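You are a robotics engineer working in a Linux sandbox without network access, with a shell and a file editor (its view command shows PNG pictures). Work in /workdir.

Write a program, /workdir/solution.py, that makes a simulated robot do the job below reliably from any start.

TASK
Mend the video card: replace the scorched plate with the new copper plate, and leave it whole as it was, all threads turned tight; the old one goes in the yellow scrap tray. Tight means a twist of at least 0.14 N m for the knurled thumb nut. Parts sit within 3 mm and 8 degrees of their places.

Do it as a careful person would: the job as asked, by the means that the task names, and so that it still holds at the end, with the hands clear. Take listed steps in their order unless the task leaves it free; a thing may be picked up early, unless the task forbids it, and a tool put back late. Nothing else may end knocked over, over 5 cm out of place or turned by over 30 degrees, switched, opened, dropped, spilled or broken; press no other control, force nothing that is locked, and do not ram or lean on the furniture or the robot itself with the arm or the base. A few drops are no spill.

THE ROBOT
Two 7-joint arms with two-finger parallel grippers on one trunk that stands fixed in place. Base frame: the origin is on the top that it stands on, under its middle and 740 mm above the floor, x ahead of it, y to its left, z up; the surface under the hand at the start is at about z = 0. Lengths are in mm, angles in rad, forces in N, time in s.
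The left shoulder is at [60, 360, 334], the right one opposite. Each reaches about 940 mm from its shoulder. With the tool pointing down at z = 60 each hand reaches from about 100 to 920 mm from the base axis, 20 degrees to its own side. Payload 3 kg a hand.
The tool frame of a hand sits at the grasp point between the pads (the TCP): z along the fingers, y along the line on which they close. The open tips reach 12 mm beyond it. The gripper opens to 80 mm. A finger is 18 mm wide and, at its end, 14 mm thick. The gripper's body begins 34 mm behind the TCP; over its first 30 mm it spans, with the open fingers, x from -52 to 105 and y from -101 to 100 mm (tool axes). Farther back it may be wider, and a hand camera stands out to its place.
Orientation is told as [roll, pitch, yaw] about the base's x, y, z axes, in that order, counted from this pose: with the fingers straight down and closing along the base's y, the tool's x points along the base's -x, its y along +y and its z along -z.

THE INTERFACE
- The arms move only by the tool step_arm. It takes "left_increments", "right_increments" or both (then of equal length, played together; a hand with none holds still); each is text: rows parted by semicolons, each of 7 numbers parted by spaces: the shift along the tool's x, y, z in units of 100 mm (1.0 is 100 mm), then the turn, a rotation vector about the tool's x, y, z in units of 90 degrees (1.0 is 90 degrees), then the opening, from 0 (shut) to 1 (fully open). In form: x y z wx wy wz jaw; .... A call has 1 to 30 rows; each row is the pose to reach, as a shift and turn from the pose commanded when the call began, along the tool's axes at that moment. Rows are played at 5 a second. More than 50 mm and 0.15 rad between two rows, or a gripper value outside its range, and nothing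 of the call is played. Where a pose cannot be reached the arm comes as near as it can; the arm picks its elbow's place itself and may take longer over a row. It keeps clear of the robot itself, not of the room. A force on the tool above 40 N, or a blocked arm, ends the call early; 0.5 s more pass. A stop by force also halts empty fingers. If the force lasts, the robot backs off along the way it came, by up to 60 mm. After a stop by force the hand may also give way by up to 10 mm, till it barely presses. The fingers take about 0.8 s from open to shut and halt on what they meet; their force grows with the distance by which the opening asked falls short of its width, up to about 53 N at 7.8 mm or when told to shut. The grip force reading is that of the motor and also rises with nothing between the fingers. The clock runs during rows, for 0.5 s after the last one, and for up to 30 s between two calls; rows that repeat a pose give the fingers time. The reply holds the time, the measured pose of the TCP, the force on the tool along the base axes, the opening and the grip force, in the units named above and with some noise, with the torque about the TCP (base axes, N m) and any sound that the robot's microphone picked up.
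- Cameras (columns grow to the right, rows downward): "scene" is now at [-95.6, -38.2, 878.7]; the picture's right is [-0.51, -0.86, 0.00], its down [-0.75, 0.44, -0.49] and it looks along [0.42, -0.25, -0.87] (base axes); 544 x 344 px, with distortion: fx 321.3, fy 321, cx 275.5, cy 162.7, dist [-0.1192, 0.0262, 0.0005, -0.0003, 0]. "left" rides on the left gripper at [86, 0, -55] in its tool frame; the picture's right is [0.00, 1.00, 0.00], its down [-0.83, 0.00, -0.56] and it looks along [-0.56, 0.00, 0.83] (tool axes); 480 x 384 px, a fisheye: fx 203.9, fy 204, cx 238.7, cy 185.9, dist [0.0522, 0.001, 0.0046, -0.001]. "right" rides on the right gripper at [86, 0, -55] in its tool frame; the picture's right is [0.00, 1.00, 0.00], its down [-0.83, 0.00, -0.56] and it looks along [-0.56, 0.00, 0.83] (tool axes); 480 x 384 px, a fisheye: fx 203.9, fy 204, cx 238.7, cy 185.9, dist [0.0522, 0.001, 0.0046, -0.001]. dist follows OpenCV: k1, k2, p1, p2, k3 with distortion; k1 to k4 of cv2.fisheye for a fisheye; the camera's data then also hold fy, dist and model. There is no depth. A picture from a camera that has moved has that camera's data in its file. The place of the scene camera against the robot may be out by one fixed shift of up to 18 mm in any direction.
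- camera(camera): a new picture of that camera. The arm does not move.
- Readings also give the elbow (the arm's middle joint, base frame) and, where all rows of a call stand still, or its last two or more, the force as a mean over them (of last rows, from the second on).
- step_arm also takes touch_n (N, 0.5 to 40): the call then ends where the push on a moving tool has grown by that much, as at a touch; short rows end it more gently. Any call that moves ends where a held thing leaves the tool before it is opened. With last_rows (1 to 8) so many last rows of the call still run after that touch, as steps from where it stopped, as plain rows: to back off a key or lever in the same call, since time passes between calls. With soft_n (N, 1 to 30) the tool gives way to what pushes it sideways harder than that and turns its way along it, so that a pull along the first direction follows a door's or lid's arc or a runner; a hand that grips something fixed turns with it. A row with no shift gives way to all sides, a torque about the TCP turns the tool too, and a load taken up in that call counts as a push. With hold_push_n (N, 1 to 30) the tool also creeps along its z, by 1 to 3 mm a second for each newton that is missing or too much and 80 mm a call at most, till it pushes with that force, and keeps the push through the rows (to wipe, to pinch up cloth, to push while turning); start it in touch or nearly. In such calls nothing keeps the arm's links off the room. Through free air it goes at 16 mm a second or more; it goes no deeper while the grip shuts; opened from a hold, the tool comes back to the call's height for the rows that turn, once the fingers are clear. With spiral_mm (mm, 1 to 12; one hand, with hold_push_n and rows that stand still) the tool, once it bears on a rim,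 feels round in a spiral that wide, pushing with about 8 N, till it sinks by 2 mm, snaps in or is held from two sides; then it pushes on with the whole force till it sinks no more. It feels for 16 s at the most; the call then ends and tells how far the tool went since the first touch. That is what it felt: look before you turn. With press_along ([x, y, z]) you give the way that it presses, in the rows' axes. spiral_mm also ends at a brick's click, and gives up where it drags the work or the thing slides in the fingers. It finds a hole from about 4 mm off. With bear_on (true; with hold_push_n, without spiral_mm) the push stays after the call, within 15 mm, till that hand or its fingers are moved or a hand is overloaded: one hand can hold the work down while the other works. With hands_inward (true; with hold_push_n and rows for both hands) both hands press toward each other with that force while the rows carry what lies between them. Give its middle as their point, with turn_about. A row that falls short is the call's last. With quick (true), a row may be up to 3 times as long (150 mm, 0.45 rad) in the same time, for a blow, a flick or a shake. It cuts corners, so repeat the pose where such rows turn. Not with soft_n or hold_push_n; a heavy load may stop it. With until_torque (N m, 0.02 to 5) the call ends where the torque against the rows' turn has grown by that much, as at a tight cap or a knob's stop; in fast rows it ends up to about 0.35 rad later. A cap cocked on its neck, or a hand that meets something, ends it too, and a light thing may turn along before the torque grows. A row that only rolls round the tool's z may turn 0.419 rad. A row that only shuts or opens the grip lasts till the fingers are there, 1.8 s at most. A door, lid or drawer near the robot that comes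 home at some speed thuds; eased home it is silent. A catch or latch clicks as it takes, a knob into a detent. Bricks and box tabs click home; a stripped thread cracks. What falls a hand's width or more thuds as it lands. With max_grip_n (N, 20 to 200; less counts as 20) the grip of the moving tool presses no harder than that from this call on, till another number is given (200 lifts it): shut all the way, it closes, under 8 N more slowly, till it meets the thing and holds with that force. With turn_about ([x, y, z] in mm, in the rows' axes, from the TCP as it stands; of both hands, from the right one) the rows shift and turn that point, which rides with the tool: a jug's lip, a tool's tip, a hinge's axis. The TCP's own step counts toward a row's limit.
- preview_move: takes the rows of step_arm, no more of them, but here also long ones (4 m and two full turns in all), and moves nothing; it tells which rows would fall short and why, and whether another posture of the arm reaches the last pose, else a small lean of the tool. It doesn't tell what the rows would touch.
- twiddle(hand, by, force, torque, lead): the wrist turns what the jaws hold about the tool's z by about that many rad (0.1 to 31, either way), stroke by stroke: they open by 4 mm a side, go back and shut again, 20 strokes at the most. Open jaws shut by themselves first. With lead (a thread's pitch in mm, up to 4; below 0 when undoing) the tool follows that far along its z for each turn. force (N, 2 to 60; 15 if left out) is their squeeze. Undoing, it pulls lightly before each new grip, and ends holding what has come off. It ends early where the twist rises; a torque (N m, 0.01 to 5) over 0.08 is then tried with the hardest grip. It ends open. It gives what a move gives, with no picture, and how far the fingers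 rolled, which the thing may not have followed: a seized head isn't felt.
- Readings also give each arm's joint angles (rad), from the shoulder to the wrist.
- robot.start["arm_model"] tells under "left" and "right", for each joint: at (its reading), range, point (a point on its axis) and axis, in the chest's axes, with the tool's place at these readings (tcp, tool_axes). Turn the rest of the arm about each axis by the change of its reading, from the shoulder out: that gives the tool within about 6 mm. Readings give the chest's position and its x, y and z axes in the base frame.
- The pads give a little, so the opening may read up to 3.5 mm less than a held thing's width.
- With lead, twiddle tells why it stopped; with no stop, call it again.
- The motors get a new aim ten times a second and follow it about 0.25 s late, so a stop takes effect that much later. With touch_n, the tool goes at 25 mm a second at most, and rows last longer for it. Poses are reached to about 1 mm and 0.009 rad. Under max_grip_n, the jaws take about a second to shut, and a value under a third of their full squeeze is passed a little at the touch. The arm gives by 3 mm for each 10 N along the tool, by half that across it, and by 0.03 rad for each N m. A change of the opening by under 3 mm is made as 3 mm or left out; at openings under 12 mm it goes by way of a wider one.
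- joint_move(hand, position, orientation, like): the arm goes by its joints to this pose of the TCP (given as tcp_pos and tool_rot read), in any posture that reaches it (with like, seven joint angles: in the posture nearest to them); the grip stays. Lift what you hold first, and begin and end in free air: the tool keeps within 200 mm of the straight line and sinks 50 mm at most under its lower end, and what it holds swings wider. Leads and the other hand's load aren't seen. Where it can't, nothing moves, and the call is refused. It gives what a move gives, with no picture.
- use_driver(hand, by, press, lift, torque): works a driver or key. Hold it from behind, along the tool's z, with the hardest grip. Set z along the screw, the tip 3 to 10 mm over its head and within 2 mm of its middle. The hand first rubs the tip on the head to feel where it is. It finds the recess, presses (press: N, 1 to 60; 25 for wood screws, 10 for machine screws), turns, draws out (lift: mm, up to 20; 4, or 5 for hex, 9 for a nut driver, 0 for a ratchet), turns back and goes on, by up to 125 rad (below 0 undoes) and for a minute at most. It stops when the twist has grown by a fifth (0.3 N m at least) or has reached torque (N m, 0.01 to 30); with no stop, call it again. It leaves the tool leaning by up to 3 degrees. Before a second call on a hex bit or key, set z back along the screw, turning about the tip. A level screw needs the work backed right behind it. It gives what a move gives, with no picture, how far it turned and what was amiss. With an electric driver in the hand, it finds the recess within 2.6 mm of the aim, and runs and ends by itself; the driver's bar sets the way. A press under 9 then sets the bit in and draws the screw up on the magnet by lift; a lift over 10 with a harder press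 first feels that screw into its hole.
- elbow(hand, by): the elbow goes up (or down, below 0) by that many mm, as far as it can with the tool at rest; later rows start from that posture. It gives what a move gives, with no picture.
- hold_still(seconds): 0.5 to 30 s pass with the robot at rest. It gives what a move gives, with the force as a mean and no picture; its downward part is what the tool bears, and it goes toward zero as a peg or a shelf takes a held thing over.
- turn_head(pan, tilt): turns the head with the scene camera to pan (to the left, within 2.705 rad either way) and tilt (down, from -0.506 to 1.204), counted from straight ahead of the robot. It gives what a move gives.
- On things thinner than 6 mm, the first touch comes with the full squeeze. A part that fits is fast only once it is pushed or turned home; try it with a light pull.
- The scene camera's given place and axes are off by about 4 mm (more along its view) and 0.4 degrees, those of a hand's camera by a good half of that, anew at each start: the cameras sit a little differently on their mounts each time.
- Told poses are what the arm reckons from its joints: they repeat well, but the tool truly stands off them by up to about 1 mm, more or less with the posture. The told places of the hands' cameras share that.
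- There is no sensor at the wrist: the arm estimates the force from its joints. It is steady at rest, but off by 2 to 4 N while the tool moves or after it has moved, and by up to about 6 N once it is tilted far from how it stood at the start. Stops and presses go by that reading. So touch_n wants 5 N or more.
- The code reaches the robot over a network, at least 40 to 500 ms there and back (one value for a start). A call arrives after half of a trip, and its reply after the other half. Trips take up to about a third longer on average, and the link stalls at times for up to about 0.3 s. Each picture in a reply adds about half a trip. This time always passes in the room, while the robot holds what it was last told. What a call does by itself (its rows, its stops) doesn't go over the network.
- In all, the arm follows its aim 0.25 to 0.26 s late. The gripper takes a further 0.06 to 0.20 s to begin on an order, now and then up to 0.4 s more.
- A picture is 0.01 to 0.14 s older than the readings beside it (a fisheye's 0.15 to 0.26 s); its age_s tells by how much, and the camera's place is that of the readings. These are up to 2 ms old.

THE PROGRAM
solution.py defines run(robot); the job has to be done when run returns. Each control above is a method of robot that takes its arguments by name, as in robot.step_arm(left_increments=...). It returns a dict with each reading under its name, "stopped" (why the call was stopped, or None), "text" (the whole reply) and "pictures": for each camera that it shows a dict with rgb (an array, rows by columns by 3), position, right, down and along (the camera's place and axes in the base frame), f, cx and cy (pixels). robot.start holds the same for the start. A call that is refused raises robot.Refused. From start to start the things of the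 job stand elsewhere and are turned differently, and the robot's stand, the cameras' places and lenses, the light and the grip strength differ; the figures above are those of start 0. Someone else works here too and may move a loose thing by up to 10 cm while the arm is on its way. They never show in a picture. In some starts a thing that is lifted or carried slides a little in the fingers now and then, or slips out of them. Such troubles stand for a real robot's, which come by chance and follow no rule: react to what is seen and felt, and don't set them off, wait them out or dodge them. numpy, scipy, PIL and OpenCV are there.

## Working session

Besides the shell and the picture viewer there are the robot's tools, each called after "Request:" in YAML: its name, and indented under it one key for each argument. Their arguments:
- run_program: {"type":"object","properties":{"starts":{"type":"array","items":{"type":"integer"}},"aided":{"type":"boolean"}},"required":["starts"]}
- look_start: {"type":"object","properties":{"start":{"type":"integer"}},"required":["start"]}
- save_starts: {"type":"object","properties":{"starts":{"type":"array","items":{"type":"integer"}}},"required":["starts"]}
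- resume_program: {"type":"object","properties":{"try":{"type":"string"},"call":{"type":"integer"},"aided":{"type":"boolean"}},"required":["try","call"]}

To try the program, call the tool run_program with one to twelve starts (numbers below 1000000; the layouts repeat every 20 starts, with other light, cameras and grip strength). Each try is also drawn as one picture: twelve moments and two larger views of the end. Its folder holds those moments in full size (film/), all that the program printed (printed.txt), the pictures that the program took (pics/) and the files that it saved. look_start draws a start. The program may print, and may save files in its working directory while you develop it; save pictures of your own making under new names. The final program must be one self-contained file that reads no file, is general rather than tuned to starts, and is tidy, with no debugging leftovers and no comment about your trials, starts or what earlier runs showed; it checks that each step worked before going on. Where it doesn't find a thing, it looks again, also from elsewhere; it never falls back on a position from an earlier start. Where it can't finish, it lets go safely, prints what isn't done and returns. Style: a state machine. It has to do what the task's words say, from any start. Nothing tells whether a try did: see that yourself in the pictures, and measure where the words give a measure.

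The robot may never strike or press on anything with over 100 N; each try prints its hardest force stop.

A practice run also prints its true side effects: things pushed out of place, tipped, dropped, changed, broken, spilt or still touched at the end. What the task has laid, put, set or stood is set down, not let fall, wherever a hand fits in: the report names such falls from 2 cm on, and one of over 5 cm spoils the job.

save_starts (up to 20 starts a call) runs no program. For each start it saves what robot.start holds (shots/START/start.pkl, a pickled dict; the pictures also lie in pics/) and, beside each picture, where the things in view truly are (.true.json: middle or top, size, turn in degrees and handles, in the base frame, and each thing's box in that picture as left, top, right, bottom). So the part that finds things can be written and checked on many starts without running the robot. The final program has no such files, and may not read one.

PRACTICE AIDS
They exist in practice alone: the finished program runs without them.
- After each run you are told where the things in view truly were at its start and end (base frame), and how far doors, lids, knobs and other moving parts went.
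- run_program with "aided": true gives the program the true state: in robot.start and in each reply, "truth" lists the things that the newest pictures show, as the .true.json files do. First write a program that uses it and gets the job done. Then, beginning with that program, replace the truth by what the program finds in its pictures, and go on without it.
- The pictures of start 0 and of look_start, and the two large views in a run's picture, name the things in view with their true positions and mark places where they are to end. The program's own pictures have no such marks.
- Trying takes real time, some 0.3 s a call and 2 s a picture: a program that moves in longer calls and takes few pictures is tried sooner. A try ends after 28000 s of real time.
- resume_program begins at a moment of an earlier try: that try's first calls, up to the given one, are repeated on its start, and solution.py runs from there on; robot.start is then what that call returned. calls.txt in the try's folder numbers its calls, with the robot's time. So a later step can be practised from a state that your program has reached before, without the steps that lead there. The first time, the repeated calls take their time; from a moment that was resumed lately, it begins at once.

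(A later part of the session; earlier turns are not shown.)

```bash
cd /workdir && cat src/50_vision*; cat dev/tail.py dev/x_drop.py dev/mkdrop.py dev/build.sh dev/ed.py
```

```text
# ----------------------------------------------------------------------------- seeing

HAND_CAMERA = np.array([86.0, 0.0, -55.0])


class View:
    """A picture with its camera's model. A hand's view also knows the tool's pose and the opening.

    Its value is the brightness as a multiple of the picture's usual one.
    """

    def __init__(self, picture, lens_shift=np.zeros(6), tool=None, width=80.0, white=np.ones(3)):
        self.told = level(*picture['position'])
        axes = np.array([picture['right'], picture['down'], picture['along']], float).T
        self.told[:3, :3] = Rotation.from_matrix(axes).as_matrix()
        self.focal = np.array([picture['f'], picture.get('fy', picture['f'])], float)
        self.centre = np.array([picture['cx'], picture['cy']], float)
        self.dist = np.array(picture['dist'], float)
        self.fisheye = picture['model'] == 'fisheye'
        self.tool, self.width = tool, width
        self.rgb = cv2.GaussianBlur(np.asarray(picture['rgb'] / white, np.float32), (0, 0), 0.7)
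        self.hue, self.saturation, value = cv2.split(cv2.cvtColor(self.rgb, cv2.COLOR_RGB2HSV))
        self.value = value / np.median(value[value > 25])
        self.correct(lens_shift)

    def correct(self, lens_shift):
        self.camera = self.told @ pose(lens_shift[:3], lens_shift[3:])
        self.eye = self.camera[:3, 3]

    def bend(self, radius):
        """The lens's factor on an angle from the axis (fisheye) or on its tangent."""
        terms = self.dist if self.fisheye else self.dist[[0, 1, 4]]
        return 1 + sum(k * radius ** (2 * i + 2) for i, k in enumerate(terms))

    def project(self, points):
        local = (np.asarray(points, float) - self.eye) @ self.camera[:3, :3]
        sideways = norm(local[..., :2], axis=-1, keepdims=True) + 1e-9
        angle = np.arctan2(sideways, local[..., 2:])
        radius = angle if self.fisheye else np.tan(np.minimum(angle, 1.0))
        return local[..., :2] / sideways * radius * self.bend(radius) * self.focal + self.centre

    def on_plane(self, pixels, z):
        flat = (np.asarray(pixels, float) - self.centre) / self.focal
        radius = bent = norm(flat, axis=-1, keepdims=True) + 1e-9
        for _ in range(10):
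            radius = bent / self.bend(radius)
        angle = radius if self.fisheye else np.arctan(radius)
        ray = np.concatenate([flat / bent * np.sin(angle), np.cos(angle)], -1) @ self.camera[:3, :3].T
        return self.eye + ray * (self.eye[2] - z) / np.maximum(-ray[..., 2:], 0.02)

    def shows(self, points):
        """Which points lie in the picture and are not hidden by the camera's own hand."""
        pixels = self.project(points)
        shown = ((pixels > 3) & (pixels < np.array(self.rgb.shape[1::-1]) - 4)).all(-1)
        if self.tool is None:
            return shown
        shown &= norm(pixels - self.centre, axis=-1) < 228
        ray = carry(inv(self.tool), points) - HAND_CAMERA
        shown &= ray[..., 2] > -0.37 * ray[..., 0]
        for x in (11, 0, -11):
            share = (x - HAND_CAMERA[0]) / np.minimum(ray[..., 0], -1e-6)
            y, z = np.abs(share * ray[..., 1]) - self.width / 2, HAND_CAMERA[2] + share * ray[..., 2]
            shown &= ~((share < 1.05) & (z < 15) & (y > -3) & (y < 26 - 0.6 * z))
        return shown

    def sample(self, image, pixels):
        grid = np.asarray(pixels, np.float32).reshape(-1, 2)
        rows = np.resize(grid, (len(grid) // 1024 + 1, 1024, 2))
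        values = cv2.remap(np.asarray(image, np.float32), rows, None, cv2.INTER_LINEAR, borderMode=cv2.BORDER_REPLICATE)
        return values.reshape(-1, *image.shape[2:])[:len(grid)].reshape(np.shape(pixels)[:-1] + image.shape[2:])


def white_of(picture):
    """A hand camera's colour cast, from the white body of the hand at the bottom of its picture."""
    body = np.median(picture['rgb'][-40:-10, 150:330].reshape(-1, 3), 0) + 1.0
    return body / body.mean()


def colour_at(views, colour, points):
    """For each view and point: 1 where it has the colour, 0 where not, nan where it isn't shown."""
    return np.array([np.where(view.shows(points), view.sample(colour(view), view.project(points)), np.nan)
                     for view in views])


def mean_of(values, axis=None, least=1):
    """The mean of what is known, and 0 where too little is."""
    known = np.isfinite(values).sum(axis)
    return np.where(known >= least, np.nansum(values, axis) / np.maximum(known, 1), 0.0)


def hue_within(view, middle, spread):
    return np.abs(wrap(view.hue - middle, 360)) < spread


def red(view):
    return hue_within(view, 2, 12) & (view.saturation > 0.36) & (view.value > 0.3)


def copper(view):
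    return hue_within(view, 23, 8) & (view.saturation > 0.46) & (view.value > 0.55)


def brown(view):
    return hue_within(view, 22, 18) & (view.saturation > 0.15) & (view.value < 0.95)


def yellow(view):
    return hue_within(view, 42, 9) & (view.saturation > 0.6) & (view.value > 0.3)


def blue(view):
    return hue_within(view, 204, 20) & (view.saturation > 0.28) & (view.value > 0.2)


def deep_blue(view):
    return hue_within(view, 219, 14) & (view.saturation > 0.36) & (view.value > 0.3)


def wood(view):
    return hue_within(view, 39, 9) & (np.abs(view.saturation - 0.44) < 0.16) & (view.value > 0.6)


def pink(view):
    return hue_within(view, 337, 27) & (np.abs(view.saturation - 0.2) < 0.1) & (view.value > 0.6)


def bare(view):
    return blue(view) | wood(view)


def pale(view):
    return (view.saturation < 0.22) & (view.value > 0.6)


def paper(view):
    return (view.saturation < 0.27) * np.clip(view.value / 0.7, 0, 1) ** 2


def redness(view):
    return view.rgb[..., 0] - view.rgb[..., 1]


def warmth(view):
    return view.rgb[..., 0] - view.rgb[..., 2]


def yellowness(view):
    return (view.rgb[..., 0] + view.rgb[..., 1]) / 2 - 2 * view.rgb[..., 2]


def whiteness(view):
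    return view.rgb.min(-1)


def darkness(view):
    return -view.rgb.max(-1)


def any_colour(view):
    return view.rgb


def rectangle(length, width, spacing):
    """Points round a rectangle, its corners left out, with their outward normals."""
    rim = []
    for normal, reach, span in (((1, 0), length, width), ((-1, 0), length, width),
                                ((0, 1), width, length), ((0, -1), width, length)):
        for along in np.linspace(-span / 2, span / 2, round(span / spacing) + 2)[1:-1]:
            rim.append((normal[0] * reach / 2 + normal[1] * along, normal[1] * reach / 2 + normal[0] * along, *normal))
    return np.array(rim)


def circle(x, radius, count, outward=1):
    angles = (np.arange(count) + 0.5) * 2 * math.pi / count
    cos, sin = np.cos(angles), np.sin(angles)
    return np.stack([x + radius * cos, radius * sin, outward * cos, outward * sin], -1)


def wall(rim, top, foot):
    """Rows (x, y, normal x, normal y, top, foot) of an upright wall; facing the camera it is seen to end at its foot."""
    return np.column_stack([rim, np.tile([top, foot], (len(rim), 1))])


def walls_outline(walls, face):
    """The outline of a thing made of upright walls under a top of some size.

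    An outline is a function of where the eye is. It gives points (nan if hidden), outward normals and tangents.
    """
    normals = np.column_stack([walls[:, 2:4], np.zeros(len(walls))])

    def outline(eye):
        facing = ((eye[:2] - walls[:, :2]) * walls[:, 2:4]).sum(-1) > 0
        points = np.column_stack([walls[:, :2], np.where(facing, walls[:, 5], walls[:, 4])])
        at_top = points + (eye - points) * (points[:, 2:] / (points[:, 2:] - eye[2]))
        points[(points[:, 2] < 0) & (np.abs(at_top[:, :2]) < np.array(face) / 2).all(-1)] = np.nan
        return points, normals, np.cross(normals, (0, 0, 1))

    return outline


def outline_seen(kind, place, view):
    """The points, normals and tangents of what a view shows of a thing's outline; None if that is too little."""
    points, normals, tangents = kind.outline(carry(inv(place), view.eye))
    shown = view.shows(carry(place, np.nan_to_num(points))) & ~np.isnan(points[:, 2])
    return (points[shown], normals[shown], tangents[shown]) if shown.mean() >= 0.2 else None


def find_edges(view, image, place, points, normals, tangents, reach):
    """Where a grey image falls off across an outline, or a coloured one changes: pixels, normals and strengths."""
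    pixels = view.project(carry(place, points))
    along = view.project(carry(place, points + 0.1 * tangents)) - pixels
    across = along[:, ::-1] * (1, -1) / (norm(along, axis=-1, keepdims=True) + 1e-9)
    outward = view.project(carry(place, points + 0.1 * normals)) - pixels
    across *= np.where((across * outward).sum(-1, keepdims=True) < 0, -1, 1)
    width = np.clip(reach * view.focal[0] / norm(carry(place, points) - view.eye, axis=-1), 2, 30)[:, None]
    steps = np.arange(-math.ceil(width.max()) - 1.5, math.ceil(width.max()) + 2, 0.5)
    line = pixels[:, None] + steps[:, None] * across[:, None]
    profile = sum(view.sample(image, line + side * across[:, None, ::-1] * (1, -1)) for side in (-1, 0, 1)) / 3
    fall, steps = profile[:, :-4] - profile[:, 4:], steps[2:-2]
    if fall.ndim == 3:
        fall = norm(fall, axis=-1) / 2
    best = np.clip((fall * np.exp(-(steps / width) ** 2 / 2) * (np.abs(steps) <= width)).argmax(1), 1, len(steps) - 2)
    before, peak, after = (fall[np.arange(len(best)), best + i] for i in (-1, 0, 1))
    offset = steps[best] + 0.5 * np.clip((after - before) / np.maximum(4 * peak - 2 * before - 2 * after, 1e-3), -1, 1)
    return pixels + offset[:, None] * across, across, peak


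LYING_FLAT = (30, 30, 1e-3, 1e-5, 1e-5, 0.5)
LEVEL_ANYWHERE = (30, 30, 30, 1e-5, 1e-5, 0.5)
ANY_POSE = (30, 30, 30, 0.3, 0.3, 0.5)
LENS_SPREAD = (3, 3, 3, 0.001, 0.001, 0.001)


def fit_outline(views, kind, channel, start, spread=LYING_FLAT, reach=8.0, frame=None, calibrate=False):
    """Moves a thing's outline onto the edges in views. Gives its pose and the share of it that lies on edges.

    The spread tells how freely it shifts and turns, in its own frame or in the given one.
    With calibrate, the views' camera is corrected as well, and the correction is given third.
    """
    images = [channel(view) for view in views]
    spread = np.array(tuple(spread) + (LENS_SPREAD if calibrate else ()), float)
    change, frame = np.zeros(len(spread)), start if frame is None else frame

    def placed(values):
        for view in views if calibrate else ():
            view.correct(values[6:])
        return frame @ pose(values[:3], values[3:6]) @ inv(frame) @ start

    def misses(values):
        trial = placed(values)
        return np.concatenate([((view.project(carry(trial, points)) - pixels) * across).sum(-1)
                               for view, points, pixels, across, _ in found])

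    for window in (reach, reach, reach / 2, reach / 4, 1.0, 0.7):
        place, found = placed(change), []
        for view, image in zip(views, images):
            seen = outline_seen(kind, place, view)
            if seen is not None:
                found.append((view, seen[0], *find_edges(view, image, place, *seen, window)))
        if not found:
            return place, 0.0, change[6:]
        strength = np.concatenate([item[4] for item in found])
        trust = np.clip(strength / max(12.0, 0.6 * np.median(strength)), 0, 1) ** 2
        miss = misses(change)
        slope = np.stack([misses(change + 1e-4 * unit) - miss for unit in np.eye(len(change))], -1) / 1e-4 * spread
        step = np.zeros(len(change))
        for scale in np.geomspace(max(0.6, window), 0.6, 6):
            weight = trust / (1 + ((miss + slope @ step) / scale) ** 2) ** 2 / scale ** 2
            step = -np.linalg.solve(slope.T * weight @ slope + np.eye(len(step)), slope.T * weight @ miss + change / spread)
        change = change + step * spread
    ranges = np.concatenate([norm(carry(place, points) - view.eye, axis=-1) / view.focal[0] for view, points, *_ in found])
    on_edges = (np.abs(misses(change)) < np.maximum(1.0, 0.35 / ranges)) & (trust > 0.2)
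    return placed(change), float(on_edges.mean()), change[6:]


# ---- development tracing
import pickle, time, traceback
np.set_printoptions(linewidth=220, suppress=True, precision=2)
FITS, LOG, TR = [], [], open('trace.txt', 'w')
def rep(m): return np.r_[m[:3, 3], np.degrees(turn_of(m))].round(2)
def trace(*a): print(*a, file=TR, flush=True)
class Spy:
    def __init__(self, robot):
        self.r, self.start, self.Refused, self.n, self.clock, self.truth = robot, robot.start, robot.Refused, 0, 0, {}
        self.cpu = time.process_time()
    def __getattr__(self, name):
        f = getattr(self.r, name)
        def call(**k):
            self.n += 1
            if self.clock > TIME_CAP: raise SystemError('time cap')
            t_before = self.clock + time.process_time() - self.cpu
            try: r = f(**k)
            except self.Refused as e:
                trace('   #%d' % self.n, name, 'REFUSED', np.array(k.get('like', [])), np.array(k.get('position', [])), str(e)[:200]); raise
            self.clock = r.get('clock', self.clock); self.cpu = time.process_time()
            T = r.get('truth') or []
            T = [t for t in (T if isinstance(T, list) else T['things']) if 'centre' in t]
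            if name == 'camera':
                arm = JOB.arms.get(k['camera'])
                LOG.append(dict(n=self.n, cam=k['camera'], pic=r['pictures'][k['camera']], truth=T, state=STATE[0], tool=arm and arm.tool.copy(), width=arm and arm.width, shift=arm and arm.lens_shift.copy(), white=arm and np.median(arm.whites, 0)))
                trace('   #%d picture %d' % (self.n, len(LOG) - 1), '; '.join('%s %s y%s t%s' % (t['name'].split()[0] if 'plate' in t['name'] else t['name'].split()[-1], t['centre'], t['yaw'], t['tilt']) for t in T if any(w in t['name'] for w in WATCH[0])))
            elif name == 'preview_move':
                if 'short' in r['text']: trace('   #%d preview' % self.n, r['text'][:230])
            else:
                h = k.get('hand') or ('left' if 'left_increments' in k else 'right')
                opt = {a: b for a, b in k.items() if 'incr' not in a and a not in ('hand', 'position', 'orientation', 'like', 'press_along')}
                rows = k.get(h + '_increments', '').count(';') + 1
                extra = ' | '.join(l for l in r['text'].split('\n') if not l.startswith(('left', 'right', 'chest', 'head', 'clock')))[:260]
                trace('   #%d t%.0f %s %s' % (self.n, self.clock, h[0], 'rows%d' % rows if name == 'step_arm' else name), opt or '', r[h + '_tcp_pos'], r[h + '_tool_rot'], 'F', r[h + '_force'], 'Mz', r[h + '_moment'][2], 'w', r[h + '_grip_width'], np.array(r[h + '_joint angles']), 'dev %.2f' % np.abs(np.array(k['like']) - r[h + '_joint angles']).max() if name == 'joint_move' else '', extra)
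            return r
        return call
STATE, WATCH = [''], [()]
def wrap_method(cls, name, before=None, after=None):
    f = getattr(cls, name)
    def g(self, *a, **k):
        if before: before(self, *a, **k)
        t0 = time.process_time()
        r = f(self, *a, **k)
        if after: after(self, r, time.process_time() - t0, *a, **k)
        return r
    setattr(cls, name, g)
for _s in State:
    if hasattr(Job, _s.name.lower()):
        def _b(self, _s=_s):
            STATE[0] = _s.name; trace('==', _s.name, self.part and self.part.name, self.arm.hand, 't%.0f' % self.robot.clock)
            if _s.name == 'RECOVER': return
            WATCH[0] = ('nut',) if 'NUT' in _s.name else ('shroud', 'sink', 'fan') if 'COOLER' in _s.name else ('scorched', 'tray') if 'OLD' in _s.name else ('copper',) if 'NEW' in _s.name else ()
        wrap_method(Job, _s.name.lower(), _b)
KINDS = {id(v): k for k, v in globals().items() if isinstance(v, Kind)}
wrap_method(Kind, 'fit', after=lambda s, r, t, views, place, *a, **k: (trace('  fit', KINDS[id(s)], len(views), rep(r[0]), 'q%.2f' % r[1], 'moved', rep(inv(place) @ r[0])), FITS.append((KINDS[id(s)], len(LOG), len(views), place, a, r))))
wrap_method(Room, 'plans', after=lambda s, r, t, *a, **k: trace('  plans', len(r), '%.1fs' % t, *([r[0][0], 'slack %.1f' % s.slack_along(a[0], [r[0][0]], r[0][1][:1] + densify(r[0][1], 30, 0.3))[0]] if r else [])))
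wrap_method(Handling, 'slide', after=lambda s, r, t: trace('  slide %.2f' % r, rep(s.held)))
wrap_method(Handling, 'insert', after=lambda s, r, t, target, *a: trace('  insert', r, 'over %.2f' % s.height_over(target), rep(inv(target) @ s.arm.tool @ s.held)))
wrap_method(Job, 'calibrate', after=lambda s, r, t, *a: trace('  calibrated', r is not None and rep(r), s.arm.lens_shift * [1, 1, 1, 1000, 1000, 1000]))
wrap_method(Job, 'ease', after=lambda s, r, t, h: trace('  ease', h, round(r, 1), '%.1fs' % t))
_leaf = find_leaflet
def find_leaflet(views, card):
    r = _leaf(views, card); trace('  leaflet', None if r is None else rep(r @ level(0, 96.5))); return r
_print = print
def print(*a, **k):
    _print(*a, **k)
    if 'file' not in k: _print('PRINT', *a, file=TR, flush=True)
def run(robot):
    global JOB
    spy = Spy(robot); JOB = Job(spy)
    try: JOB.run()
    except Exception:
        trace(traceback.format_exc()); _print(traceback.format_exc()[-600:])
    finally:
        pickle.dump(LOG, open('log.pkl', 'wb')); pickle.dump(FITS, open('fits.pkl', 'wb')); _print('end t%.0f calls %d' % (spy.clock, spy.n))
MOST_TROUBLES_IN_A_STEP = 6
TIME_CAP = 2800

DROPS = {(514.1, -37.6, 290.7): ('PARK_COOLER', 'sink', 0.4), (549.5, -43.8, 282.6): ('SEAT_COOLER', 'shroud', 0.7), (555.6, -34.6, 341.5): ('SCRAP_OLD_PLATE', 'plate', 0.3), (602.9, -103.4, 300.1): ('FIT_NEW_PLATE', 'plate', 0.6), (375.8, 461.7, 321.8): ('PARK_NUT', 'first', 0.5), (620.3, 266.1, 359.3): ('SET_NUT', 'second', 0.6), (552.7, -57.3, 330.8): ('SET_NUT', 'first', 0.3), (546.7, -37.1, 330.0): ('PARK_NUT', 'second', 0.2)}
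_play, _bring, ARMED, USED = Arm.play, Handling.bring, [None], []
def bring(self, targets):
    start = JOB.robot.start['left_tcp_pos']
    for key, (state, name, share) in DROPS.items():
        if norm(np.subtract(key, start)) < 1.5 and STATE[0] == state and name in self.carried.name and not USED: ARMED[0] = share
    try: return _bring(self, targets)
    finally: ARMED[0] = None
def play(self, rows, **o):
    if ARMED[0] is None or o or USED: return _play(self, rows, **o)
    k = int(ARMED[0] * (len(rows) - 2)); USED.append(1); trace('PRINT practice drop at row', k, 'of', len(rows))
    _play(self, rows[:k] + [(tool, min(1.0, (self.width + 16) / 80)) for tool, _ in rows[k:k + 3]])
    return False
Arm.play, Handling.bring = play, bring
"""Writes dev/x_drop.py: practice of the recovery, by opening the fingers on the way. mkdrop.py "{layout: (state, part, share)}" """
import pickle,sys
S={tuple(pickle.load(open(f'/workdir/shots/{i}/start.pkl','rb'))['left_tcp_pos']):v for i,v in eval(sys.argv[1]).items()}
open('/workdir/dev/x_drop.py','w').write('''
DROPS = %r
_play, _bring, ARMED, USED = Arm.play, Handling.bring, [None], []
def bring(self, targets):
    start = JOB.robot.start['left_tcp_pos']
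    for key, (state, name, share) in DROPS.items():
        if norm(np.subtract(key, start)) < 1.5 and STATE[0] == state and name in self.carried.name and not USED: ARMED[0] = share
    try: return _bring(self, targets)
    finally: ARMED[0] = None
def play(self, rows, **o):
    if ARMED[0] is None or o or USED: return _play(self, rows, **o)
    k = int(ARMED[0] * (len(rows) - 2)); USED.append(1); trace('PRINT practice drop at row', k, 'of', len(rows))
    _play(self, rows[:k] + [(tool, min(1.0, (self.width + 16) / 80)) for tool, _ in rows[k:k + 3]])
    return False
Arm.play, Handling.bring = play, bring
''' % S)
#!/bin/bash
# build.sh dev|final [extra files]
cd /workdir; mode=$1; shift
if [ $mode = final ]; then cat src/*.py > solution.py; else cat src/*.py dev/tail.py "$@" > solution.py; fi
python3 -m py_compile solution.py && wc -l solution.py
def sub(path, old, new):
    path='/workdir/'+path; s=open(path).read()
    assert s.count(old)==1, (path, s.count(old), old)
    open(path,'w').write(s.replace(old,new))
def between(path, start, end, new):
    path='/workdir/'+path; s=open(path).read()
    assert s.count(start)==1, (path, s.count(start), start)
    a=s.index(start); b=s.index(end,a+1) if end else len(s)
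    open(path,'w').write(s[:a]+new+s[b:])
K,P,A,V,T,H,J=('src/'+n+'.py' for n in ('20_kinematics','30_planner','40_arm','50_vision','55_things','60_handling','70_job'))
```

```bash
cd /workdir && ls; ls runs 2>/dev/null | tail -20; cat dev/tr.py; cat dev/dry.py; cat dev/k9.py
```

```text
__pycache__
dev
pics
runs
shots
solution.py
src
src_stack_backup
start0
tmp
032_start106
032_start107
032_start109
032_start111
032_start113
032_start116
032_start118
032_start119
033_start1
033_start100
033_start102
033_start104
033_start105
033_start111
033_start113
033_start15
033_start16
033_start3
033_start35
033_start6
import sys,re
# tr.py RUN [from] : compact trace
L=open(f'/workdir/runs/{sys.argv[1]}/trace.txt').read().split('\n'); out=[]; last=None
a=int(sys.argv[2]) if len(sys.argv)>2 else 0; b=int(sys.argv[3]) if len(sys.argv)>3 else len(L)
for i,l in enumerate(L):
    if not a<=i+1<=b: continue
    if l.startswith('=='): out.append('\n%d %s'%(i+1,l[3:].replace(' nut','').replace('right','r').replace('left','l')))
    elif l.startswith('PRINT'): out.append(' !'+re.sub(r'Trouble at "[^"]*": ','',l[6:]))
    elif l.startswith('  slide'): out.append(' slide%s'%l.split()[1])
    elif l.startswith('  insert'): out.append(' insert %s %s'%(l.split()[1],l.split()[3]))
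    elif l.startswith('  plans 0'): out.append(' noplan')
    elif ' preview' in l: out.append(' short')
    elif ' picture' in l:
        t=re.findall(r'nut \[([^\]]*)\] y(\S*) t(\d+)',l); t=['(%s y%s t%s)'%(c.replace('.0','').replace(' ',''),y.replace('.0',''),k) for c,y,k in t if not (c.endswith('64.0') and k=='0')]
        if t and t!=last: out.append(' p%s%s'%(l.split()[2],''.join(t))); last=t
    elif re.match(r'  fit \S+ 1 ',l): m=re.match(r'  fit (\S+) 1 \[([^\]]*)\] (q\S+)',l); v=[float(x) for x in m.group(2).split()]; out.append(' %s[%.1f %.1f %.1f]%s'%(m.group(1)[0],*v[:3],m.group(3)))
    elif 'force on the tool' in l and 'touch_n' not in l: out.append(' FORCE@%d'%(i+1))
print(''.join(out))
"""Offline dry run of the planning for a layout."""
exec(open('/workdir/dev/t12.py').read().split("if __name__")[0])
import inspect,os
class Bot:
    class Refused(Exception): pass
    def __init__(s,i): s.start=pickle.load(open(f'/workdir/shots/{i}/start.pkl','rb'))
OUT=[]; SWITCH=[True]
def say(*a): OUT.append(' '.join(str(x) for x in a))
def fam(q): return ('F+' if q[4]>1.7 else 'F-' if q[4]<-1.7 else 'n')
def play(self,rows,**o):
    tools=densify([self.tool]+[t for t,_ in rows],30,0.3)
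    c=follow(self.hand,[self.joints],tools)[0]
    self.minslack=min(getattr(self,'minslack',99),self.room.slack(self.hand,c).min())
    if np.isnan(c[-1]).any():
        k=np.isnan(c[:,0]).argmax(); say('SHORT',[f.function for f in inspect.stack()[1:5]],'%d/%d'%(k,len(c)),tools[k][:3,3].round(),c[k-1] if k else self.joints)
        if k: self.joints=self.room.joints[self.hand]=c[k-1]; self.tool=tools[k-1]
        self.aim=self.tool.copy(); return False
    self.joints=self.room.joints[self.hand]=c[-1]; self.aim,self.jaw=rows[-1]; self.tool=self.aim.copy(); self.stopped=None
    return True
def hop(self,q):
    self.joints=self.room.joints[self.hand]=q; self.aim=tool_pose(self.hand,q); self.tool=self.aim.copy(); self.hops=getattr(self,'hops',0)+1; return True
Arm.play,Arm.hop,Arm.can_follow,Arm.look=play,hop,(lambda s,p:True),(lambda s:None)
Kind.fit=lambda s,v,p,*a,**k:(p,1.0)
Handling.holds=lambda s:True
Handling.slide=lambda s:0.0
def set_down(s,t): s.arm.move(t@inv(s.held)); s.release()
def insert(s,t,*a): s.arm.move(t@inv(s.held)); return True
Handling.set_down,Handling.insert=set_down,insert
_lifts=Handling.lifts
def lifts(s,*a): say('HIGH'); return _lifts(s,*a)
Handling.lifts=lifts
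def make(i,force=None):
    room,card,L=room_for(i); job=Job(Bot(i)); R=job.room
    def colour(views,c,points):
        p=carry(inv(card),points); m=(p[...,0]>-310)|(p[...,1]<-75); m&=(p[...,1]>-340)&(p[...,1]<400)&(p[...,0]<440)
        for f in [Box(level(10, y, 80), (210, 190, 80)) for y in (-360, 360)]: m&=f.ground_distance(points)>0
        m&=np.min([s.ground_distance(points) for s in room.tall[:1]+[Box(card,(262,86,1)),Box(tray,(104,104,1)),Box(L['copper plate']@level(39,0),(150,70,1))]],0)>0
        m&=norm(points[...,:2],axis=-1)>55
        return m[None]*1.0
    globals()['colour_at']=colour
    tray=card@level(288,121,24)
    def survey():
        for arm in job.arms.values(): arm.rise(345)
        job.use(min(SIDE,key=lambda h:norm(card[:3,3]-shoulder(h))))
        job.hand.look_round(card[:3,3],OVERVIEW_HEIGHT)
        R.tall=room.tall; job.tray.begin_at(tray); job.new_plate.begin_at(shifted(at_height(L['copper plate'],19),*eval(os.environ.get('PL','0,0')))); job.note_card(card)
        R.low['holder']=Box(at_height(L['copper plate'],13)@level(39,0),(150,70,13),((0,0,-8,150,70,5),(-39,0,0,24,24,13),(39,0,0,24,24,13)))
        e={h:round(job.ease(h),1) for h in SIDE}; best=force or max(SIDE,key=e.get); say(e)
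        if best!=job.arm.hand: job.use(best); job.hand.look_round(card[:3,3],OVERVIEW_HEIGHT)
        say('low views',len(job.hand.look_round(card[:3,3],TRAVEL_HEIGHT+5)))
        job.surveyed=True
    def undo():
        g,s=job.hand.take_up_turning(job.part,-1); say('stroke %.1f tilt %.2f'%(s,tilt_of(g))); a=job.arm; a.play([(t,0) for t in rolled(a.aim,s,9)])
        job.part.put(a.tool@inv(g)); job.hand.lift(job.part,g)
    def tighten():
        g,s=job.hand.take_up_turning(job.part,1); say('stroke %.1f tilt %.2f'%(s,tilt_of(g))); job.part.put(job.part.home); job.part.tight=True
    job.survey,job.undo_nut,job.tighten_nut=survey,undo,tighten
    return job,card
def dry(i,force=None,until=None,verbose=True):
    job,card=make(i,force); state=State.SURVEY; short=[]; failed=None
    while state is not State.DONE and state is not until:
        t0=time.time(); OUT.clear(); part=job.part; name=state.name+(str(job.nuts.index(part)) if 'NUT' in state.name else '')
        for a in job.arms.values(): a.hops=0; a.minslack=99
        try: getattr(job,state.name.lower())(); state,job.part=job.next_step()
        except Trouble as e:
            print(i,job.arm.hand,name,part and part.name,'TROUBLE',e,*OUT,'%.0fs'%(time.time()-t0),flush=True)
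            job.step=state; job.troubles.append((state,part))
            if job.troubles.count((state,part))>(2 if SWITCH[0] else 0) or job.hand.carried is not None: break
            for a in job.arms.values(): a.calibrated=True
            job.work_round(part); short.append('<'+job.arm.hand+'>'); continue
        line='%s %s hops %d slack %.0f %.0fs'%(name,fam(job.arm.joints),job.arm.hops,job.arm.minslack,time.time()-t0)
        if verbose: print(i,job.arm.hand,line,*OUT,rep(inv(card)@part.place)[[0,1,5]].round() if 'PARK' in name else '',flush=True)
        short.append('!'*('HIGH' in OUT)+'S'*any('SHORT' in o for o in OUT)+'%s/%d/%.0f/%.0fs'%(fam(job.arm.joints),job.arm.hops,job.arm.minslack,time.time()-t0))
    if not verbose: print(i,job.arm.hand,state.name,*short,flush=True)
    return job,card
if __name__=='__main__' and sys.argv[0].endswith('dry.py'):
    for a in sys.argv[1].split(','):
        dry(int(a.rstrip('lr')),{'l':'left','r':'right'}.get(a[-1]),verbose=len(sys.argv)>2)
"""why no way with a lying nut: k9.py layout nutindex x,y,yawdeg"""
exec(open("/workdir/dev/why.py").read().split("if __name__")[0])
LOWEST[0]=-9; Job.locate=lambda s,p:None
job,card=make(int(sys.argv[1])); job.survey(); R=job.room; nut=job.nuts[int(sys.argv[2])]; x,y,yaw=eval(sys.argv[3])
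nut.kind=LYING_NUT; nut.put(level(x,y,19,math.radians(yaw))); H=job.hand; R.low.pop(nut.name)
print(job.arm.hand,rep(card),rep(nut.home))
G=H.grips_for(nut,job.seats(nut))
for k,(c,g) in enumerate(LYING_NUT.grips):
    print(k,c,'pitch %.2f'%tilt_of(g),'seat ok' if any(g is a for a in G) else '-','take',H.taking_cost(nut,nut.place,g),'room %.1f'%H.opening_for(nut,nut.place,g)[1],why(R,job.arm.hand,way_up(job.arm.hand,nut.place@g)[::-1]))
t=time.time(); print(len(list(H.skims(nut,LYING_NUT.grips,job.seats(nut)))),len(list(H.lifts(nut,LYING_NUT.grips,job.seats(nut)))),time.time()-t)
```

```bash
cd /workdir && python3 dev/tr.py 033_start104 | cut -c1-900; cat dev/why.py
```

```text
1 SURVEY None r t0
58 UNDO_NUT first l t66 N[198.3 132.2 76.0]q1.00 p10(198,133,88 y-127 t0) N[198.2 132.8 100.5]q0.83 slide0.66
98 PARK_NUT first l t164 p11(428,321,12 y143 t0) N[430.1 320.7 24.0]q1.00
109 UNDO_NUT second l t185 N[320.7 254.4 76.0]q1.00 p13(319,255,88 y-37 t0)(428,321,12 y143 t0) N[320.2 254.7 101.1]q0.89 slide1.40
146 PARK_NUT second l t279 p14(375,332,12 y-52 t0)(428,321,12 y143 t0) N[375.8 330.7 24.0]q1.00
155 PARK_COOLER shroud l t292 S[259.0 193.1 52.0]q0.94 S[259.4 193.1 105.9]q1.00 slide0.80 S[238.2 553.9 29.0]q1.00
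179 PARK_COOLER heat sink l t325 S[259.0 192.9 48.0]q0.81 S[259.0 192.7 105.6]q0.95 slide1.04 S[322.9 448.1 28.0]q0.90
205 SCRAP_OLD_PLATE scorched plate l t362 noplan O[258.8 192.9 20.0]q0.77 O[259.2 193.6 45.2]q1.00 slide1.31 noplan T[140.1 -95.5 24.0]q0.74 O[141.4 -95.6 10.0]q1.00
249 FIT_NEW_PLATE copper plate l t428 N[103.8 172.9 19.0]q0.91 N[104.0 173.7 48.1]q0.93 slide0.82 N[259.3 193.9 50.4]q0.72 slide1.05 insert True 1.41 N[259.0 193.4 20.0]q0.88
276 SEAT_COOLER heat sink l t454 S[323.0 447.9 28.0]q0.93 S[323.1 448.0 67.0]q0.96 slide1.57 S[259.9 193.9 105.7]q0.97 slide1.71 insert True 0.30 S[258.4 193.4 48.0]q0.88
312 SEAT_COOLER shroud l t511 S[237.9 553.6 29.0]q0.99 S[237.9 553.3 66.9]q1.00 slide0.55 S[259.1 193.4 106.3]q1.00 slide0.83 insert True 0.00 S[259.3 193.4 52.0]q1.00
346 SET_NUT second l t552 p37(331,356,9 y-122 t90)(428,321,12 y143 t0) N[375.5 331.5 24.0]q0.00 !the second nut is not where it was.
356 RECOVER second l t564
669 SET_NUT second l t595 noplan noplan !the arm found no way.
673 RECOVER second l t595
961 SET_NUT second r t728 noplan noplan !the arm found no way.
965 RECOVER second r t728 noplan noplan noplan
1222 SET_NUT second l t788 noplan noplan !the arm found no way.
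1226 RECOVER second l t788
1476 SET_NUT second r t846 noplan noplan !the arm found no way.
1480 RECOVER second r t846 noplan noplan noplan
1739 SET_NUT second l t916 noplan noplan !the arm found no way.
1743 RECOVER second l t916
1994 SET_NUT second r t974 noplan noplan !the arm found no way. !Not done: put the thumb nuts back; turn the thumb nuts tight; check the card.
exec(open("/workdir/dev/top.py").read())
def fixed_terms(R,balls,radius):
    u=balls[...,2]-radius; T={}
    T['unseen']=np.maximum(u-UNSEEN_HEIGHT,WORK_RADIUS-norm(balls[...,:2]-R.work,axis=-1)-radius); T['table']=4*(u-12); T['mast']=mast_distance(balls)-radius-7
    for k,c in enumerate(COLUMNS): T["col%d"%k]=np.maximum(norm(balls[...,:2]-c,axis=-1)-COLUMN_KEEP_OUT,balls[...,2]-190)-radius
    for k,f in enumerate(BASE_FEET): T['foot%d'%k]=f.distance(balls)-radius-20
    for k,f in enumerate(R.tall): T['leaf%d'%k]=f.distance(balls)-radius-8
    for k,f in R.low.items(): T[k]=5*(f.distance(balls)-radius)
    return T
def worst(R,hand,q):
    if np.isnan(q).any(): return 'nan'
    balls,tcp=arm_shape(hand,q)
    own=distances(balls[NEAR_BALLS],balls[FAR_BALLS])-SELF_GAPS
    T={'q%d'%(k+1):v for k,v in enumerate(200*np.minimum(q-JOINT_LOW,JOINT_HIGH-q)-8)}; k2=sorted(T,key=T.get); T[k2[0]]=max(T[k2[0]],min(T[k2[1]]-10,9)); T['own']=own[SELF_PAIRS].min(); T['straight']=100*(q[3]-.5)
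    T['partner']=((distances(balls[MOVING_BALLS],arm_shape(other(hand),R.joints[other(hand)])[0])-BALL_RADIUS).min(-1)-BALL_RADIUS[MOVING_BALLS]-25).min()
    for k,v in fixed_terms(R,balls[MOVING_BALLS],BALL_RADIUS[MOVING_BALLS]).items(): T[k+'/L%d'%BALL_LINK[MOVING_BALLS][v.argmin()]]=v.min()
    k=min(T,key=T.get); return '%s %.0f'%(k,T[k])
def why(R,hand,path,here=None):
    tools=path[:1]+densify(path,30,0.3); hs=R.hand_slack(tools)
    if hs.min()<=0:
        k=hs.argmin(); T=fixed_terms(R,carry(tools[k],BALL_CENTRE[HAND_BALLS]),BALL_RADIUS[HAND_BALLS]); n=min(T,key=lambda n:T[n].min())
        return 'hand %s %.0f at %d/%d %s'%(n,hs.min(),k,len(tools),tools[k][:3,3].round())
    P=postures_at(hand,tools[0]) if here is None else here[None]
    if here is None:
        P=P[np.abs(P[:,2])<2.3]
        if not len(P): return 'no posture'
        s=R.slack(hand,P,True)
        if s.max()<=0: return 'start '+worst(R,hand,P[s.argmax()])+' (%.0f)'%s.max()
        P=P[s>0]
    C=follow(hand,P,tools); S=R.slack(hand,C); b=S.min(-1).argmax(); k=S[b].argmin()
    if S[b].min()<-900: b=(S>0).cumprod(1).sum(1).argmax(); k=(S[b]>0).argmin()
    return '%s %s at %d/%d %s %s (of %d)'%('OK' if S[b].min()>0 else 'path',worst(R,hand,C[b,k]),k,len(tools),tools[k][:3,3].round(),C[b,k],len(P))
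LAST=[]; ALL=[]; SWITCH[0]=not sys.argv[0].endswith('why.py')
_plans=Room.plans
def plans(s,hand,options,wanted,from_here=False):
    seen=[]
    def it():
        for o in options: seen.append(o); yield o
    r=_plans(s,hand,it(),wanted,from_here)
    LAST[:]=[copy.copy(s),dict(s.low),hand,seen,s.joints[hand].copy() if from_here else None,r]; ALL.append(list(LAST)); return r
Room.plans=plans
import inspect
_play=Arm.play
def play2(self,rows,**o):
    tools=densify([self.tool]+[t for t,_ in rows],30,0.3); c=follow(self.hand,[self.joints],tools)[0]; s=self.room.slack(self.hand,c)
    if s.min()<LOWEST[0]:
        k=s.argmin(); print('    low',[f.function for f in inspect.stack()[1:5]],worst(self.room,self.hand,c[k]),'%d/%d'%(k,len(c)),tools[k][:3,3].round(),'tilt %.2f'%tilt_of(tools[k]),c[k],'from',self.joints)
    return _play(self,rows,**o)
def explain(R,low,hand,seen,here,r,n,card):
    import collections
    R.low=low; print('  options',len(seen),'found',len(r),'here',here)
    out=[(c,why(R,hand,p,here),d) for c,p,d in seen[:400]]
    print('  ',collections.Counter(' '.join(w.split()[:2]) for c,w,d in out).most_common(8))
    out=[o for o in out if not o[1].startswith('hand')] or out
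    for c,w,d in out[::max(1,len(out)//n)]:
        x=''
        if isinstance(d,tuple) and len(d)==3: x='grip %s p%.2f -> %s y%.0f'%(d[0][:2,3].round(),tilt_of(d[0]),d[1][:2,3].round(),np.degrees(yaw_of(d[1])))
        print('   %.1f'%c,w,x)
def rep(m): return np.r_[m[:3, 3], np.degrees(turn_of(m))].round(2)
LOWEST=[-3]; Arm.play=play2
if __name__=='__main__' and sys.argv[0].endswith('why.py'):
    for a in sys.argv[1].split(','):
        job,card=dry(int(a.rstrip('lr')),{'l':'left','r':'right'}.get(a[-1]),verbose=False)
        print(job.part and job.part.name)
        for R,low,hand,seen,here,r in [] if job.part is None else ALL[-int(sys.argv[3]) if len(sys.argv)>3 else -2:]: explain(R,low,hand,seen,here,r,int(sys.argv[2]) if len(sys.argv)>2 else 15,card)
```

```bash
cd /workdir && python3 dev/tr.py 033_start1 | cut -c1-900
```

```text
1 SURVEY None r t0
55 UNDO_NUT first r t72 N[244.4 -367.1 76.0]q0.81 p9(245,-367,89 y-76 t0) N[246.0 -366.5 102.0]q0.89 slide0.89
123 PARK_NUT first r t294 p10(319,-463,12 y-45 t0) N[318.1 -463.9 24.0]q0.91
134 UNDO_NUT second r t320 N[244.5 -194.9 76.0]q0.88 p12(245,-194,89 y7 t0) N[244.2 -194.4 100.5]q0.80 slide0.55
171 PARK_NUT second r t422 p13(334,-130,12 y-37 t0) N[333.9 -131.3 24.0]q1.00
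180 PARK_COOLER shroud r t436 S[245.0 -280.4 52.0]q0.92 S[243.8 -279.7 105.7]q0.93 slide0.04 S[124.6 -130.4 29.0]q1.00
203 PARK_COOLER heat sink r t473 S[245.2 -280.7 48.0]q0.87 S[243.9 -281.1 105.5]q0.92 slide0.99 S[348.8 -265.6 28.0]q0.95
236 SCRAP_OLD_PLATE scorched plate r t525 O[244.7 -280.2 20.0]q0.97 O[243.8 -280.8 44.9]q1.00 slide1.14 T[365.8 -568.8 24.0]q0.91 O[362.0 -568.5 10.0]q1.00
262 FIT_NEW_PLATE copper plate r t560 N[210.8 -490.5 19.0]q1.00 N[210.6 -491.1 44.8]q1.00 slide0.70 N[243.6 -281.4 65.8]q0.96 slide1.25 insert True 1.28 N[244.8 -280.3 20.0]q0.98
297 SEAT_COOLER heat sink r t610 short S[348.7 -265.4 28.0]q0.85 S[347.6 -265.4 65.8]q0.84 slide1.75 S[242.9 -280.8 104.4]q0.84 slide1.68 insert True 0.00 S[243.7 -279.9 48.0]q0.87
339 SEAT_COOLER shroud r t671 S[124.2 -130.6 29.0]q1.00 S[123.0 -130.0 67.1]q0.95 slide0.66 !practice drop at row 9 of 15 !the shroud slipped out of the fingers.
367 RECOVER shroud r t708 S[232.3 -266.4 105.2]q0.00 S[238.6 -286.0 52.0]q0.07 S[182.2 -285.1 105.0]q0.05 S[200.3 -241.3 52.0]q0.38 S[200.5 -236.9 29.0]q0.80 S[200.0 -240.4 41.0]q0.39 S[232.3 -266.4 105.2]q0.00 S[249.9 -274.5 35.7]q0.08 S[185.1 -288.0 99.0]q0.06 S[200.2 -238.0 31.1]q0.78 S[200.2 -238.0 31.1]q0.78 S[200.2 -238.0 31.1]q0.77 S[195.1 -234.8 40.8]q0.99 S[200.2 -238.0 30.9]q0.78 S[195.1 -234.8 40.8]q0.97 S[195.1 -234.8 40.8]q0.98 S[195.1 -234.8 40.7]q0.97
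392 SEAT_COOLER shroud r t722 noplan S[195.0 -234.4 40.6]q0.95 !the fingers met something at the shroud.
411 RECOVER shroud r t746
447 SEAT_COOLER shroud r t778 noplan S[195.2 -234.6 40.1]q0.92 !the fingers met something at the shroud.
462 RECOVER shroud r t795
495 SEAT_COOLER shroud r t822 noplan S[195.2 -234.6 40.0]q0.82 !the fingers met something at the shroud.
510 RECOVER shroud r t839
555 SEAT_COOLER shroud r t875 noplan noplan !the arm found no way.
559 RECOVER shroud r t875 S[196.0 -238.8 39.7]q0.39 S[247.3 -272.0 52.0]q0.08 S[202.9 -239.7 40.0]q0.38 S[196.1 -238.2 41.0]q0.40 S[206.2 -236.1 52.0]q0.36 S[197.2 -239.4 29.0]q0.43 S[197.4 -243.6 17.4]q0.75 S[246.7 -273.1 53.9]q0.08 S[197.4 -243.6 17.4]q0.75 S[197.5 -243.6 17.4]q0.75 S[197.5 -243.6 17.4]q0.75 S[197.4 -243.6 17.4]q0.75 S[194.1 -240.1 32.3]q0.90 S[198.3 -242.0 17.6]q0.75 S[195.1 -235.6 40.3]q0.98 S[195.1 -235.6 40.2]q0.98 S[195.1 -235.6 40.2]q0.98 noplan S[195.0 -234.2 39.9]q0.88 !the fingers met something at the shroud.
610 RECOVER shroud r t952
656 SEAT_COOLER shroud r t1025 noplan noplan !the arm found no way. !Not done: put the heat sink and the shroud back; put the thumb nuts back; turn the thumb nuts tight; check the card.
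```

```bash
cd /workdir && export OMP_NUM_THREADS=1; grep -n "picture" runs/033_start104/trace.txt | sed -n 10,16p | cut -c1-200; sed -n 146,180p runs/033_start104/trace.txt | cut -c1-220; grep -n "pictur" runs/033_start104/printed.txt | head; timeout 300 python3 dev/k9.py 4 1 331,356,-122 | cut -c1-260
```

```text
63:   #52 picture 9 nut [319.0, 255.0, 64.0] y-135.0 t0; nut [197.0, 134.0, 64.0] y-135.0 t0
95:   #83 picture 10 nut [319.0, 255.0, 64.0] y-135.0 t0; nut [198.0, 133.0, 88.0] y-127.0 t0
107:   #90 picture 11 nut [319.0, 255.0, 64.0] y-135.0 t0; nut [428.0, 321.0, 12.0] y143.0 t0
115:   #96 picture 12 nut [319.0, 255.0, 64.0] y-135.0 t0; nut [428.0, 321.0, 12.0] y143.0 t0
143:   #123 picture 13 nut [319.0, 255.0, 88.0] y-37.0 t0; nut [428.0, 321.0, 12.0] y143.0 t0
153:   #130 picture 14 nut [375.0, 332.0, 12.0] y-52.0 t0; nut [428.0, 321.0, 12.0] y143.0 t0
161:   #136 picture 15 sink [258.0, 194.0, 30.0] y-135.0 t0; fan [282.0, 218.0, 42.0] y-135.0 t0; fan [235.0, 171.0, 42.0] y-135.0 t0; shroud [258.0, 194.0, 38.0] y-135.0 t0
== PARK_NUT second nut left t279
  plans 2 1.2s [ 1.39  0.44 -1.22  2.66 -2.2  -0.52  0.64] slack 9.0
   #125 t284 l rows11  [375.0, 331.4, 54.3] [-0.002, -0.002, -2.091] F [0.0, -2.1, -0.5] Mz 0.09 w 18.5 [ 0.8   0.53 -0.91  2.54 -2.12 -0.48  0.04]  
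   #126 t285 l rows6 {'touch_n': 6} [375.7, 331.9, 25.8] [-0.002, 0.0, -2.091] F [1.6, -1.1, 1.6] Mz 0.1 w 18.5 [ 0.66  0.56 -0.77  2.54 -1.99 -0.42 -0.1 ]  
   #127 t287 l rows11 {'touch_n': 6} [375.5, 331.5, 15.4] [-0.002, 0.0, -2.091] F [0.6, -0.3, 2.3] Mz 0.03 w 18.5 [ 0.6   0.57 -0.72  2.55 -1.94 -0.39 -0.15]  stopped in row 7 (left hand): the force on the tool changed b
   #128 t289 l rows3  [375.5, 331.5, 15.3] [-0.002, 0.0, -2.091] F [1.2, -0.5, 0.9] Mz 0.03 w 38.5 [ 0.6   0.57 -0.72  2.55 -1.94 -0.39 -0.16]  
   #129 t292 l rows12  [375.8, 332.3, 114.6] [-0.002, -0.002, -2.091] F [0.2, -0.4, -0.9] Mz -0.04 w 38.5 [ 1.    0.4  -1.09  2.49 -2.45 -0.57  0.39]  
   #130 picture 14 nut [375.0, 332.0, 12.0] y-52.0 t0; nut [428.0, 321.0, 12.0] y143.0 t0
  fit NUT 1 [375.78 330.72  24.    -0.     0.    75.19] q1.00 moved [-0.68 -0.46  0.    0.    0.   -0.  ]
== PARK_COOLER shroud left t292
  plans 146 3.8s [ 1.73  0.22 -1.18  2.65 -2.66 -0.45  0.91] slack 16.5
   #131 t297 l joint_move  [383.5, 276.1, 108.7] [0.063, 0.087, -2.296] F [-0.6, -0.5, 0.2] Mz -0.04 w 38.5 [ 1.17  0.36 -1.06  2.49 -2.48 -0.45  0.4 ] dev 0.05 
   #132 t299 l joint_move  [325.0, 224.2, 112.5] [0.038, 0.042, -2.325] F [1.9, 0.7, 0.2] Mz 0.03 w 38.5 [ 1.44  0.29 -1.1   2.57 -2.58 -0.45  0.67] dev 0.01 
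   #133 t300 l joint_move  [259.1, 193.2, 114.6] [0.0, 0.004, -2.355] F [2.0, 0.3, 0.4] Mz 0.01 w 38.5 [ 1.75  0.23 -1.19  2.65 -2.65 -0.45  0.91] dev 0.02 
   #135 t301 l rows4  [258.9, 193.3, 85.7] [0.0, 0.004, -2.355] F [1.0, 0.3, 0.6] Mz 0.08 w 79.6 [ 1.51  0.29 -0.99  2.67 -2.47 -0.38  0.69]  
   #136 picture 15 sink [258.0, 194.0, 30.0] y-135.0 t0; fan [282.0, 218.0, 42.0] y-135.0 t0; fan [235.0, 171.0, 42.0] y-135.0 t0; shroud [258.0, 194.0, 38.0] y-135.0 t0
  fit SHROUD 1 [ 259.    193.13   52.     -0.     -0.   -134.43] q0.94 moved [ 0.34  0.15  0.   -0.   -0.    0.47]
   #137 t302 l rows1  [258.9, 193.4, 74.0] [0.0, 0.005, -2.346] F [0.7, -0.9, 1.3] Mz 0.07 w 79.6 [ 1.42  0.31 -0.91  2.68 -2.4  -0.35  0.61]  
   #138 t304 l rows7 {'touch_n': 7} [259.0, 192.9, 52.9] [0.0, 0.005, -2.346] F [1.1, 0.1, 1.6] Mz 0.15 w 79.6 [ 1.23  0.34 -0.75  2.7  -2.27 -0.29  0.46]  
   #139 t306 l rows3 {'max_grip_n': 20} [259.0, 192.9, 52.8] [0.0, 0.007, -2.346] F [1.1, 0.4, 2.3] Mz 0.15 w 57.4 [ 1.24  0.34 -0.75  2.7  -2.27 -0.29  0.46]  
   #140 t308 l rows3 {'max_grip_n': 200} [259.1, 193.0, 52.9] [-0.005, 0.002, -2.346] F [0.7, -0.2, 2.8] Mz 0.13 w 57.2 [ 1.23  0.34 -0.75  2.69 -2.27 -0.3   0.46]  
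   #141 t311 l rows12 {'touch_n': 14, 'max_grip_n': 200} [259.0, 193.2, 106.4] [-0.005, -0.002, -2.346] F [0.5, -0.3, -0.7] Mz -0.11 w 57.2 [ 1.67  0.25 -1.13  2.65 -2.58 -0.44  0.83]  
   #142 picture 16 sink [258.0, 194.0, 30.0] y-135.0 t0; fan [282.0, 218.0, 42.0] y-135.0 t0; fan [235.0, 171.0, 42.0] y-135.0 t0; shroud [259.0, 194.0, 91.0] y-135.0 t1
  fit SHROUD 1 [ 259.35  193.1   105.93   -0.59   -0.08 -134.51] q1.00 moved [-0.15  0.33  0.43  0.16 -0.23 -0.09]
  slide 0.80 [  0.02   0.     0.9    0.   179.89   0.  ]
  plans 10 0.8s [ 1.67  0.25 -1.13  2.65 -2.58 -0.44  0.83] slack 17.1
   #144 t317 l rows25  [237.1, 554.2, 67.4] [0.0, 0.005, -2.356] F [1.1, -0.6, -0.2] Mz -0.01 w 57.2 [-0.26  0.3  -0.76  2.67 -2.44 -0.33 -0.89]  
   #145 t319 l rows6 {'touch_n': 6} [237.4, 554.0, 40.5] [-0.002, 0.005, -2.356] F [1.7, 0.3, 1.0] Mz -0.01 w 57.2 [-0.5   0.35 -0.55  2.68 -2.29 -0.24 -1.07]  
   #146 t321 l rows11 {'touch_n': 6} [237.2, 553.7, 29.9] [-0.002, 0.005, -2.356] F [0.6, -0.5, 0.2] Mz 0.0 w 57.2 [-0.61  0.36 -0.45  2.68 -2.25 -0.2  -1.13]  stopped in row 7 (left hand): the force on the tool changed 
   #147 t322 l rows3  [237.2, 553.7, 29.9] [-0.002, 0.005, -2.356] F [0.5, -0.3, -0.4] Mz 0.0 w 80.1 [-0.61  0.36 -0.45  2.68 -2.25 -0.2  -1.13]  
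   #148 t325 l rows10  [237.2, 554.3, 114.7] [-0.002, 0.0, -2.356] F [0.7, -0.3, -0.4] Mz -0.02 w 80.1 [ 0.13  0.21 -1.09  2.63 -2.71 -0.45 -0.56]  
   #149 picture 17 sink [258.0, 194.0, 30.0] y-135.0 t0; fan [282.0, 218.0, 42.0] y-135.0 t0; fan [235.0, 171.0, 42.0] y-135.0 t0; shroud [237.0, 553.0, 15.0] y-135.0 t0
  fit SHROUD 1 [ 238.24  553.85   29.      0.      0.   -135.06] q1.00 moved [-0.82  0.63 -0.    0.    0.   -0.08]
== PARK_COOLER heat sink left t325
  plans 225 3.9s [ 2.04  0.35 -1.36  2.65 -2.69 -0.44  1.07] slack 18.4
left [ 258.  194.    0.   -0.   -0. -135.] [ 318.81  254.81   76.     -0.     -0.   -135.  ]
0 0 pitch 0.72 seat ok take inf room 3.0 hand shroud -80 at 5/6 [330. 354.  17.]
1 0 pitch 0.72 - take 0.0 room 3.0 OK table/L7 56 at 5/6 [332. 358.  17.] [-2.06 -0.93  2.02  2.61  1.33  1.5  -0.26] (of 94)
2 2 pitch 0.62 seat ok take inf room 3.0 hand shroud -44 at 5/6 [330. 354.  17.]
3 2 pitch 0.62 - take 0.0 room 3.0 OK q4 56 at 0/6 [332. 358. 115.] [ 1.47  1.22 -1.57  2.72  1.3   1.86 -0.21] (of 93)
4 6 pitch 0.42 - take 0.0 room 3.0 OK table/L7 19 at 5/6 [332. 357.  17.] [ 1.08  0.52 -0.98  2.77  1.3   0.85 -3.28] (of 67)
5 6 pitch 0.42 seat ok take inf room 3.0 hand shroud -60 at 5/6 [330. 355.  17.]
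6 10 pitch 0.30 - take 0.0 room 3.0 OK q6 41 at 0/6 [330. 355. 115.] [ 1.63  0.44 -1.55  2.71 -2.61 -0.33  0.63] (of 61)
7 10 pitch 0.30 - take 0.0 room 3.0 OK q4 24 at 0/6 [332. 357. 115.] [ 1.8   1.25 -1.63  2.88  1.41  1.57 -0.05] (of 37)
8 14 pitch 0.00 - take 0.0 room 3.0 OK q6 16 at 0/7 [331. 356. 115.] [ 0.88  0.21 -0.98  2.6  -2.74 -0.45  0.55] (of 52)
9 14 pitch 0.00 - take 0.0 room 3.0 OK q6 16 at 0/7 [331. 356. 115.] [ 0.9   0.21 -1.01  2.6  -2.72 -0.46 -2.61] (of 52)
10 7 pitch 0.72 seat ok take inf room 4.0 hand shroud -65 at 5/6 [330. 354.  21.]
11 7 pitch 0.72 - take 0.0 room 4.0 OK q4 63 at 0/6 [332. 358. 115.] [ 1.41  1.28 -1.55  2.68  1.3   1.97 -0.25] (of 94)
12 12 pitch 0.42 - take 0.0 room 4.0 OK table/L7 35 at 5/6 [332. 357.  21.] [ 1.51  1.2  -1.26  2.76  1.63  1.53 -3.33] (of 67)
13 12 pitch 0.42 seat ok take inf room 4.0 hand shroud -60 at 5/6 [330. 355.  21.]
14 16 pitch 0.00 - take 0.0 room 4.0 OK q6 16 at 0/6 [331. 356. 115.] [ 0.88  0.21 -0.98  2.6  -2.74 -0.45  0.55] (of 52)
15 16 pitch 0.00 - take 0.0 room 4.0 OK q6 16 at 0/6 [331. 356. 115.] [ 0.9   0.21 -1.01  2.6  -2.72 -0.46 -2.61] (of 52)
0 0 0.6680006980895996
```

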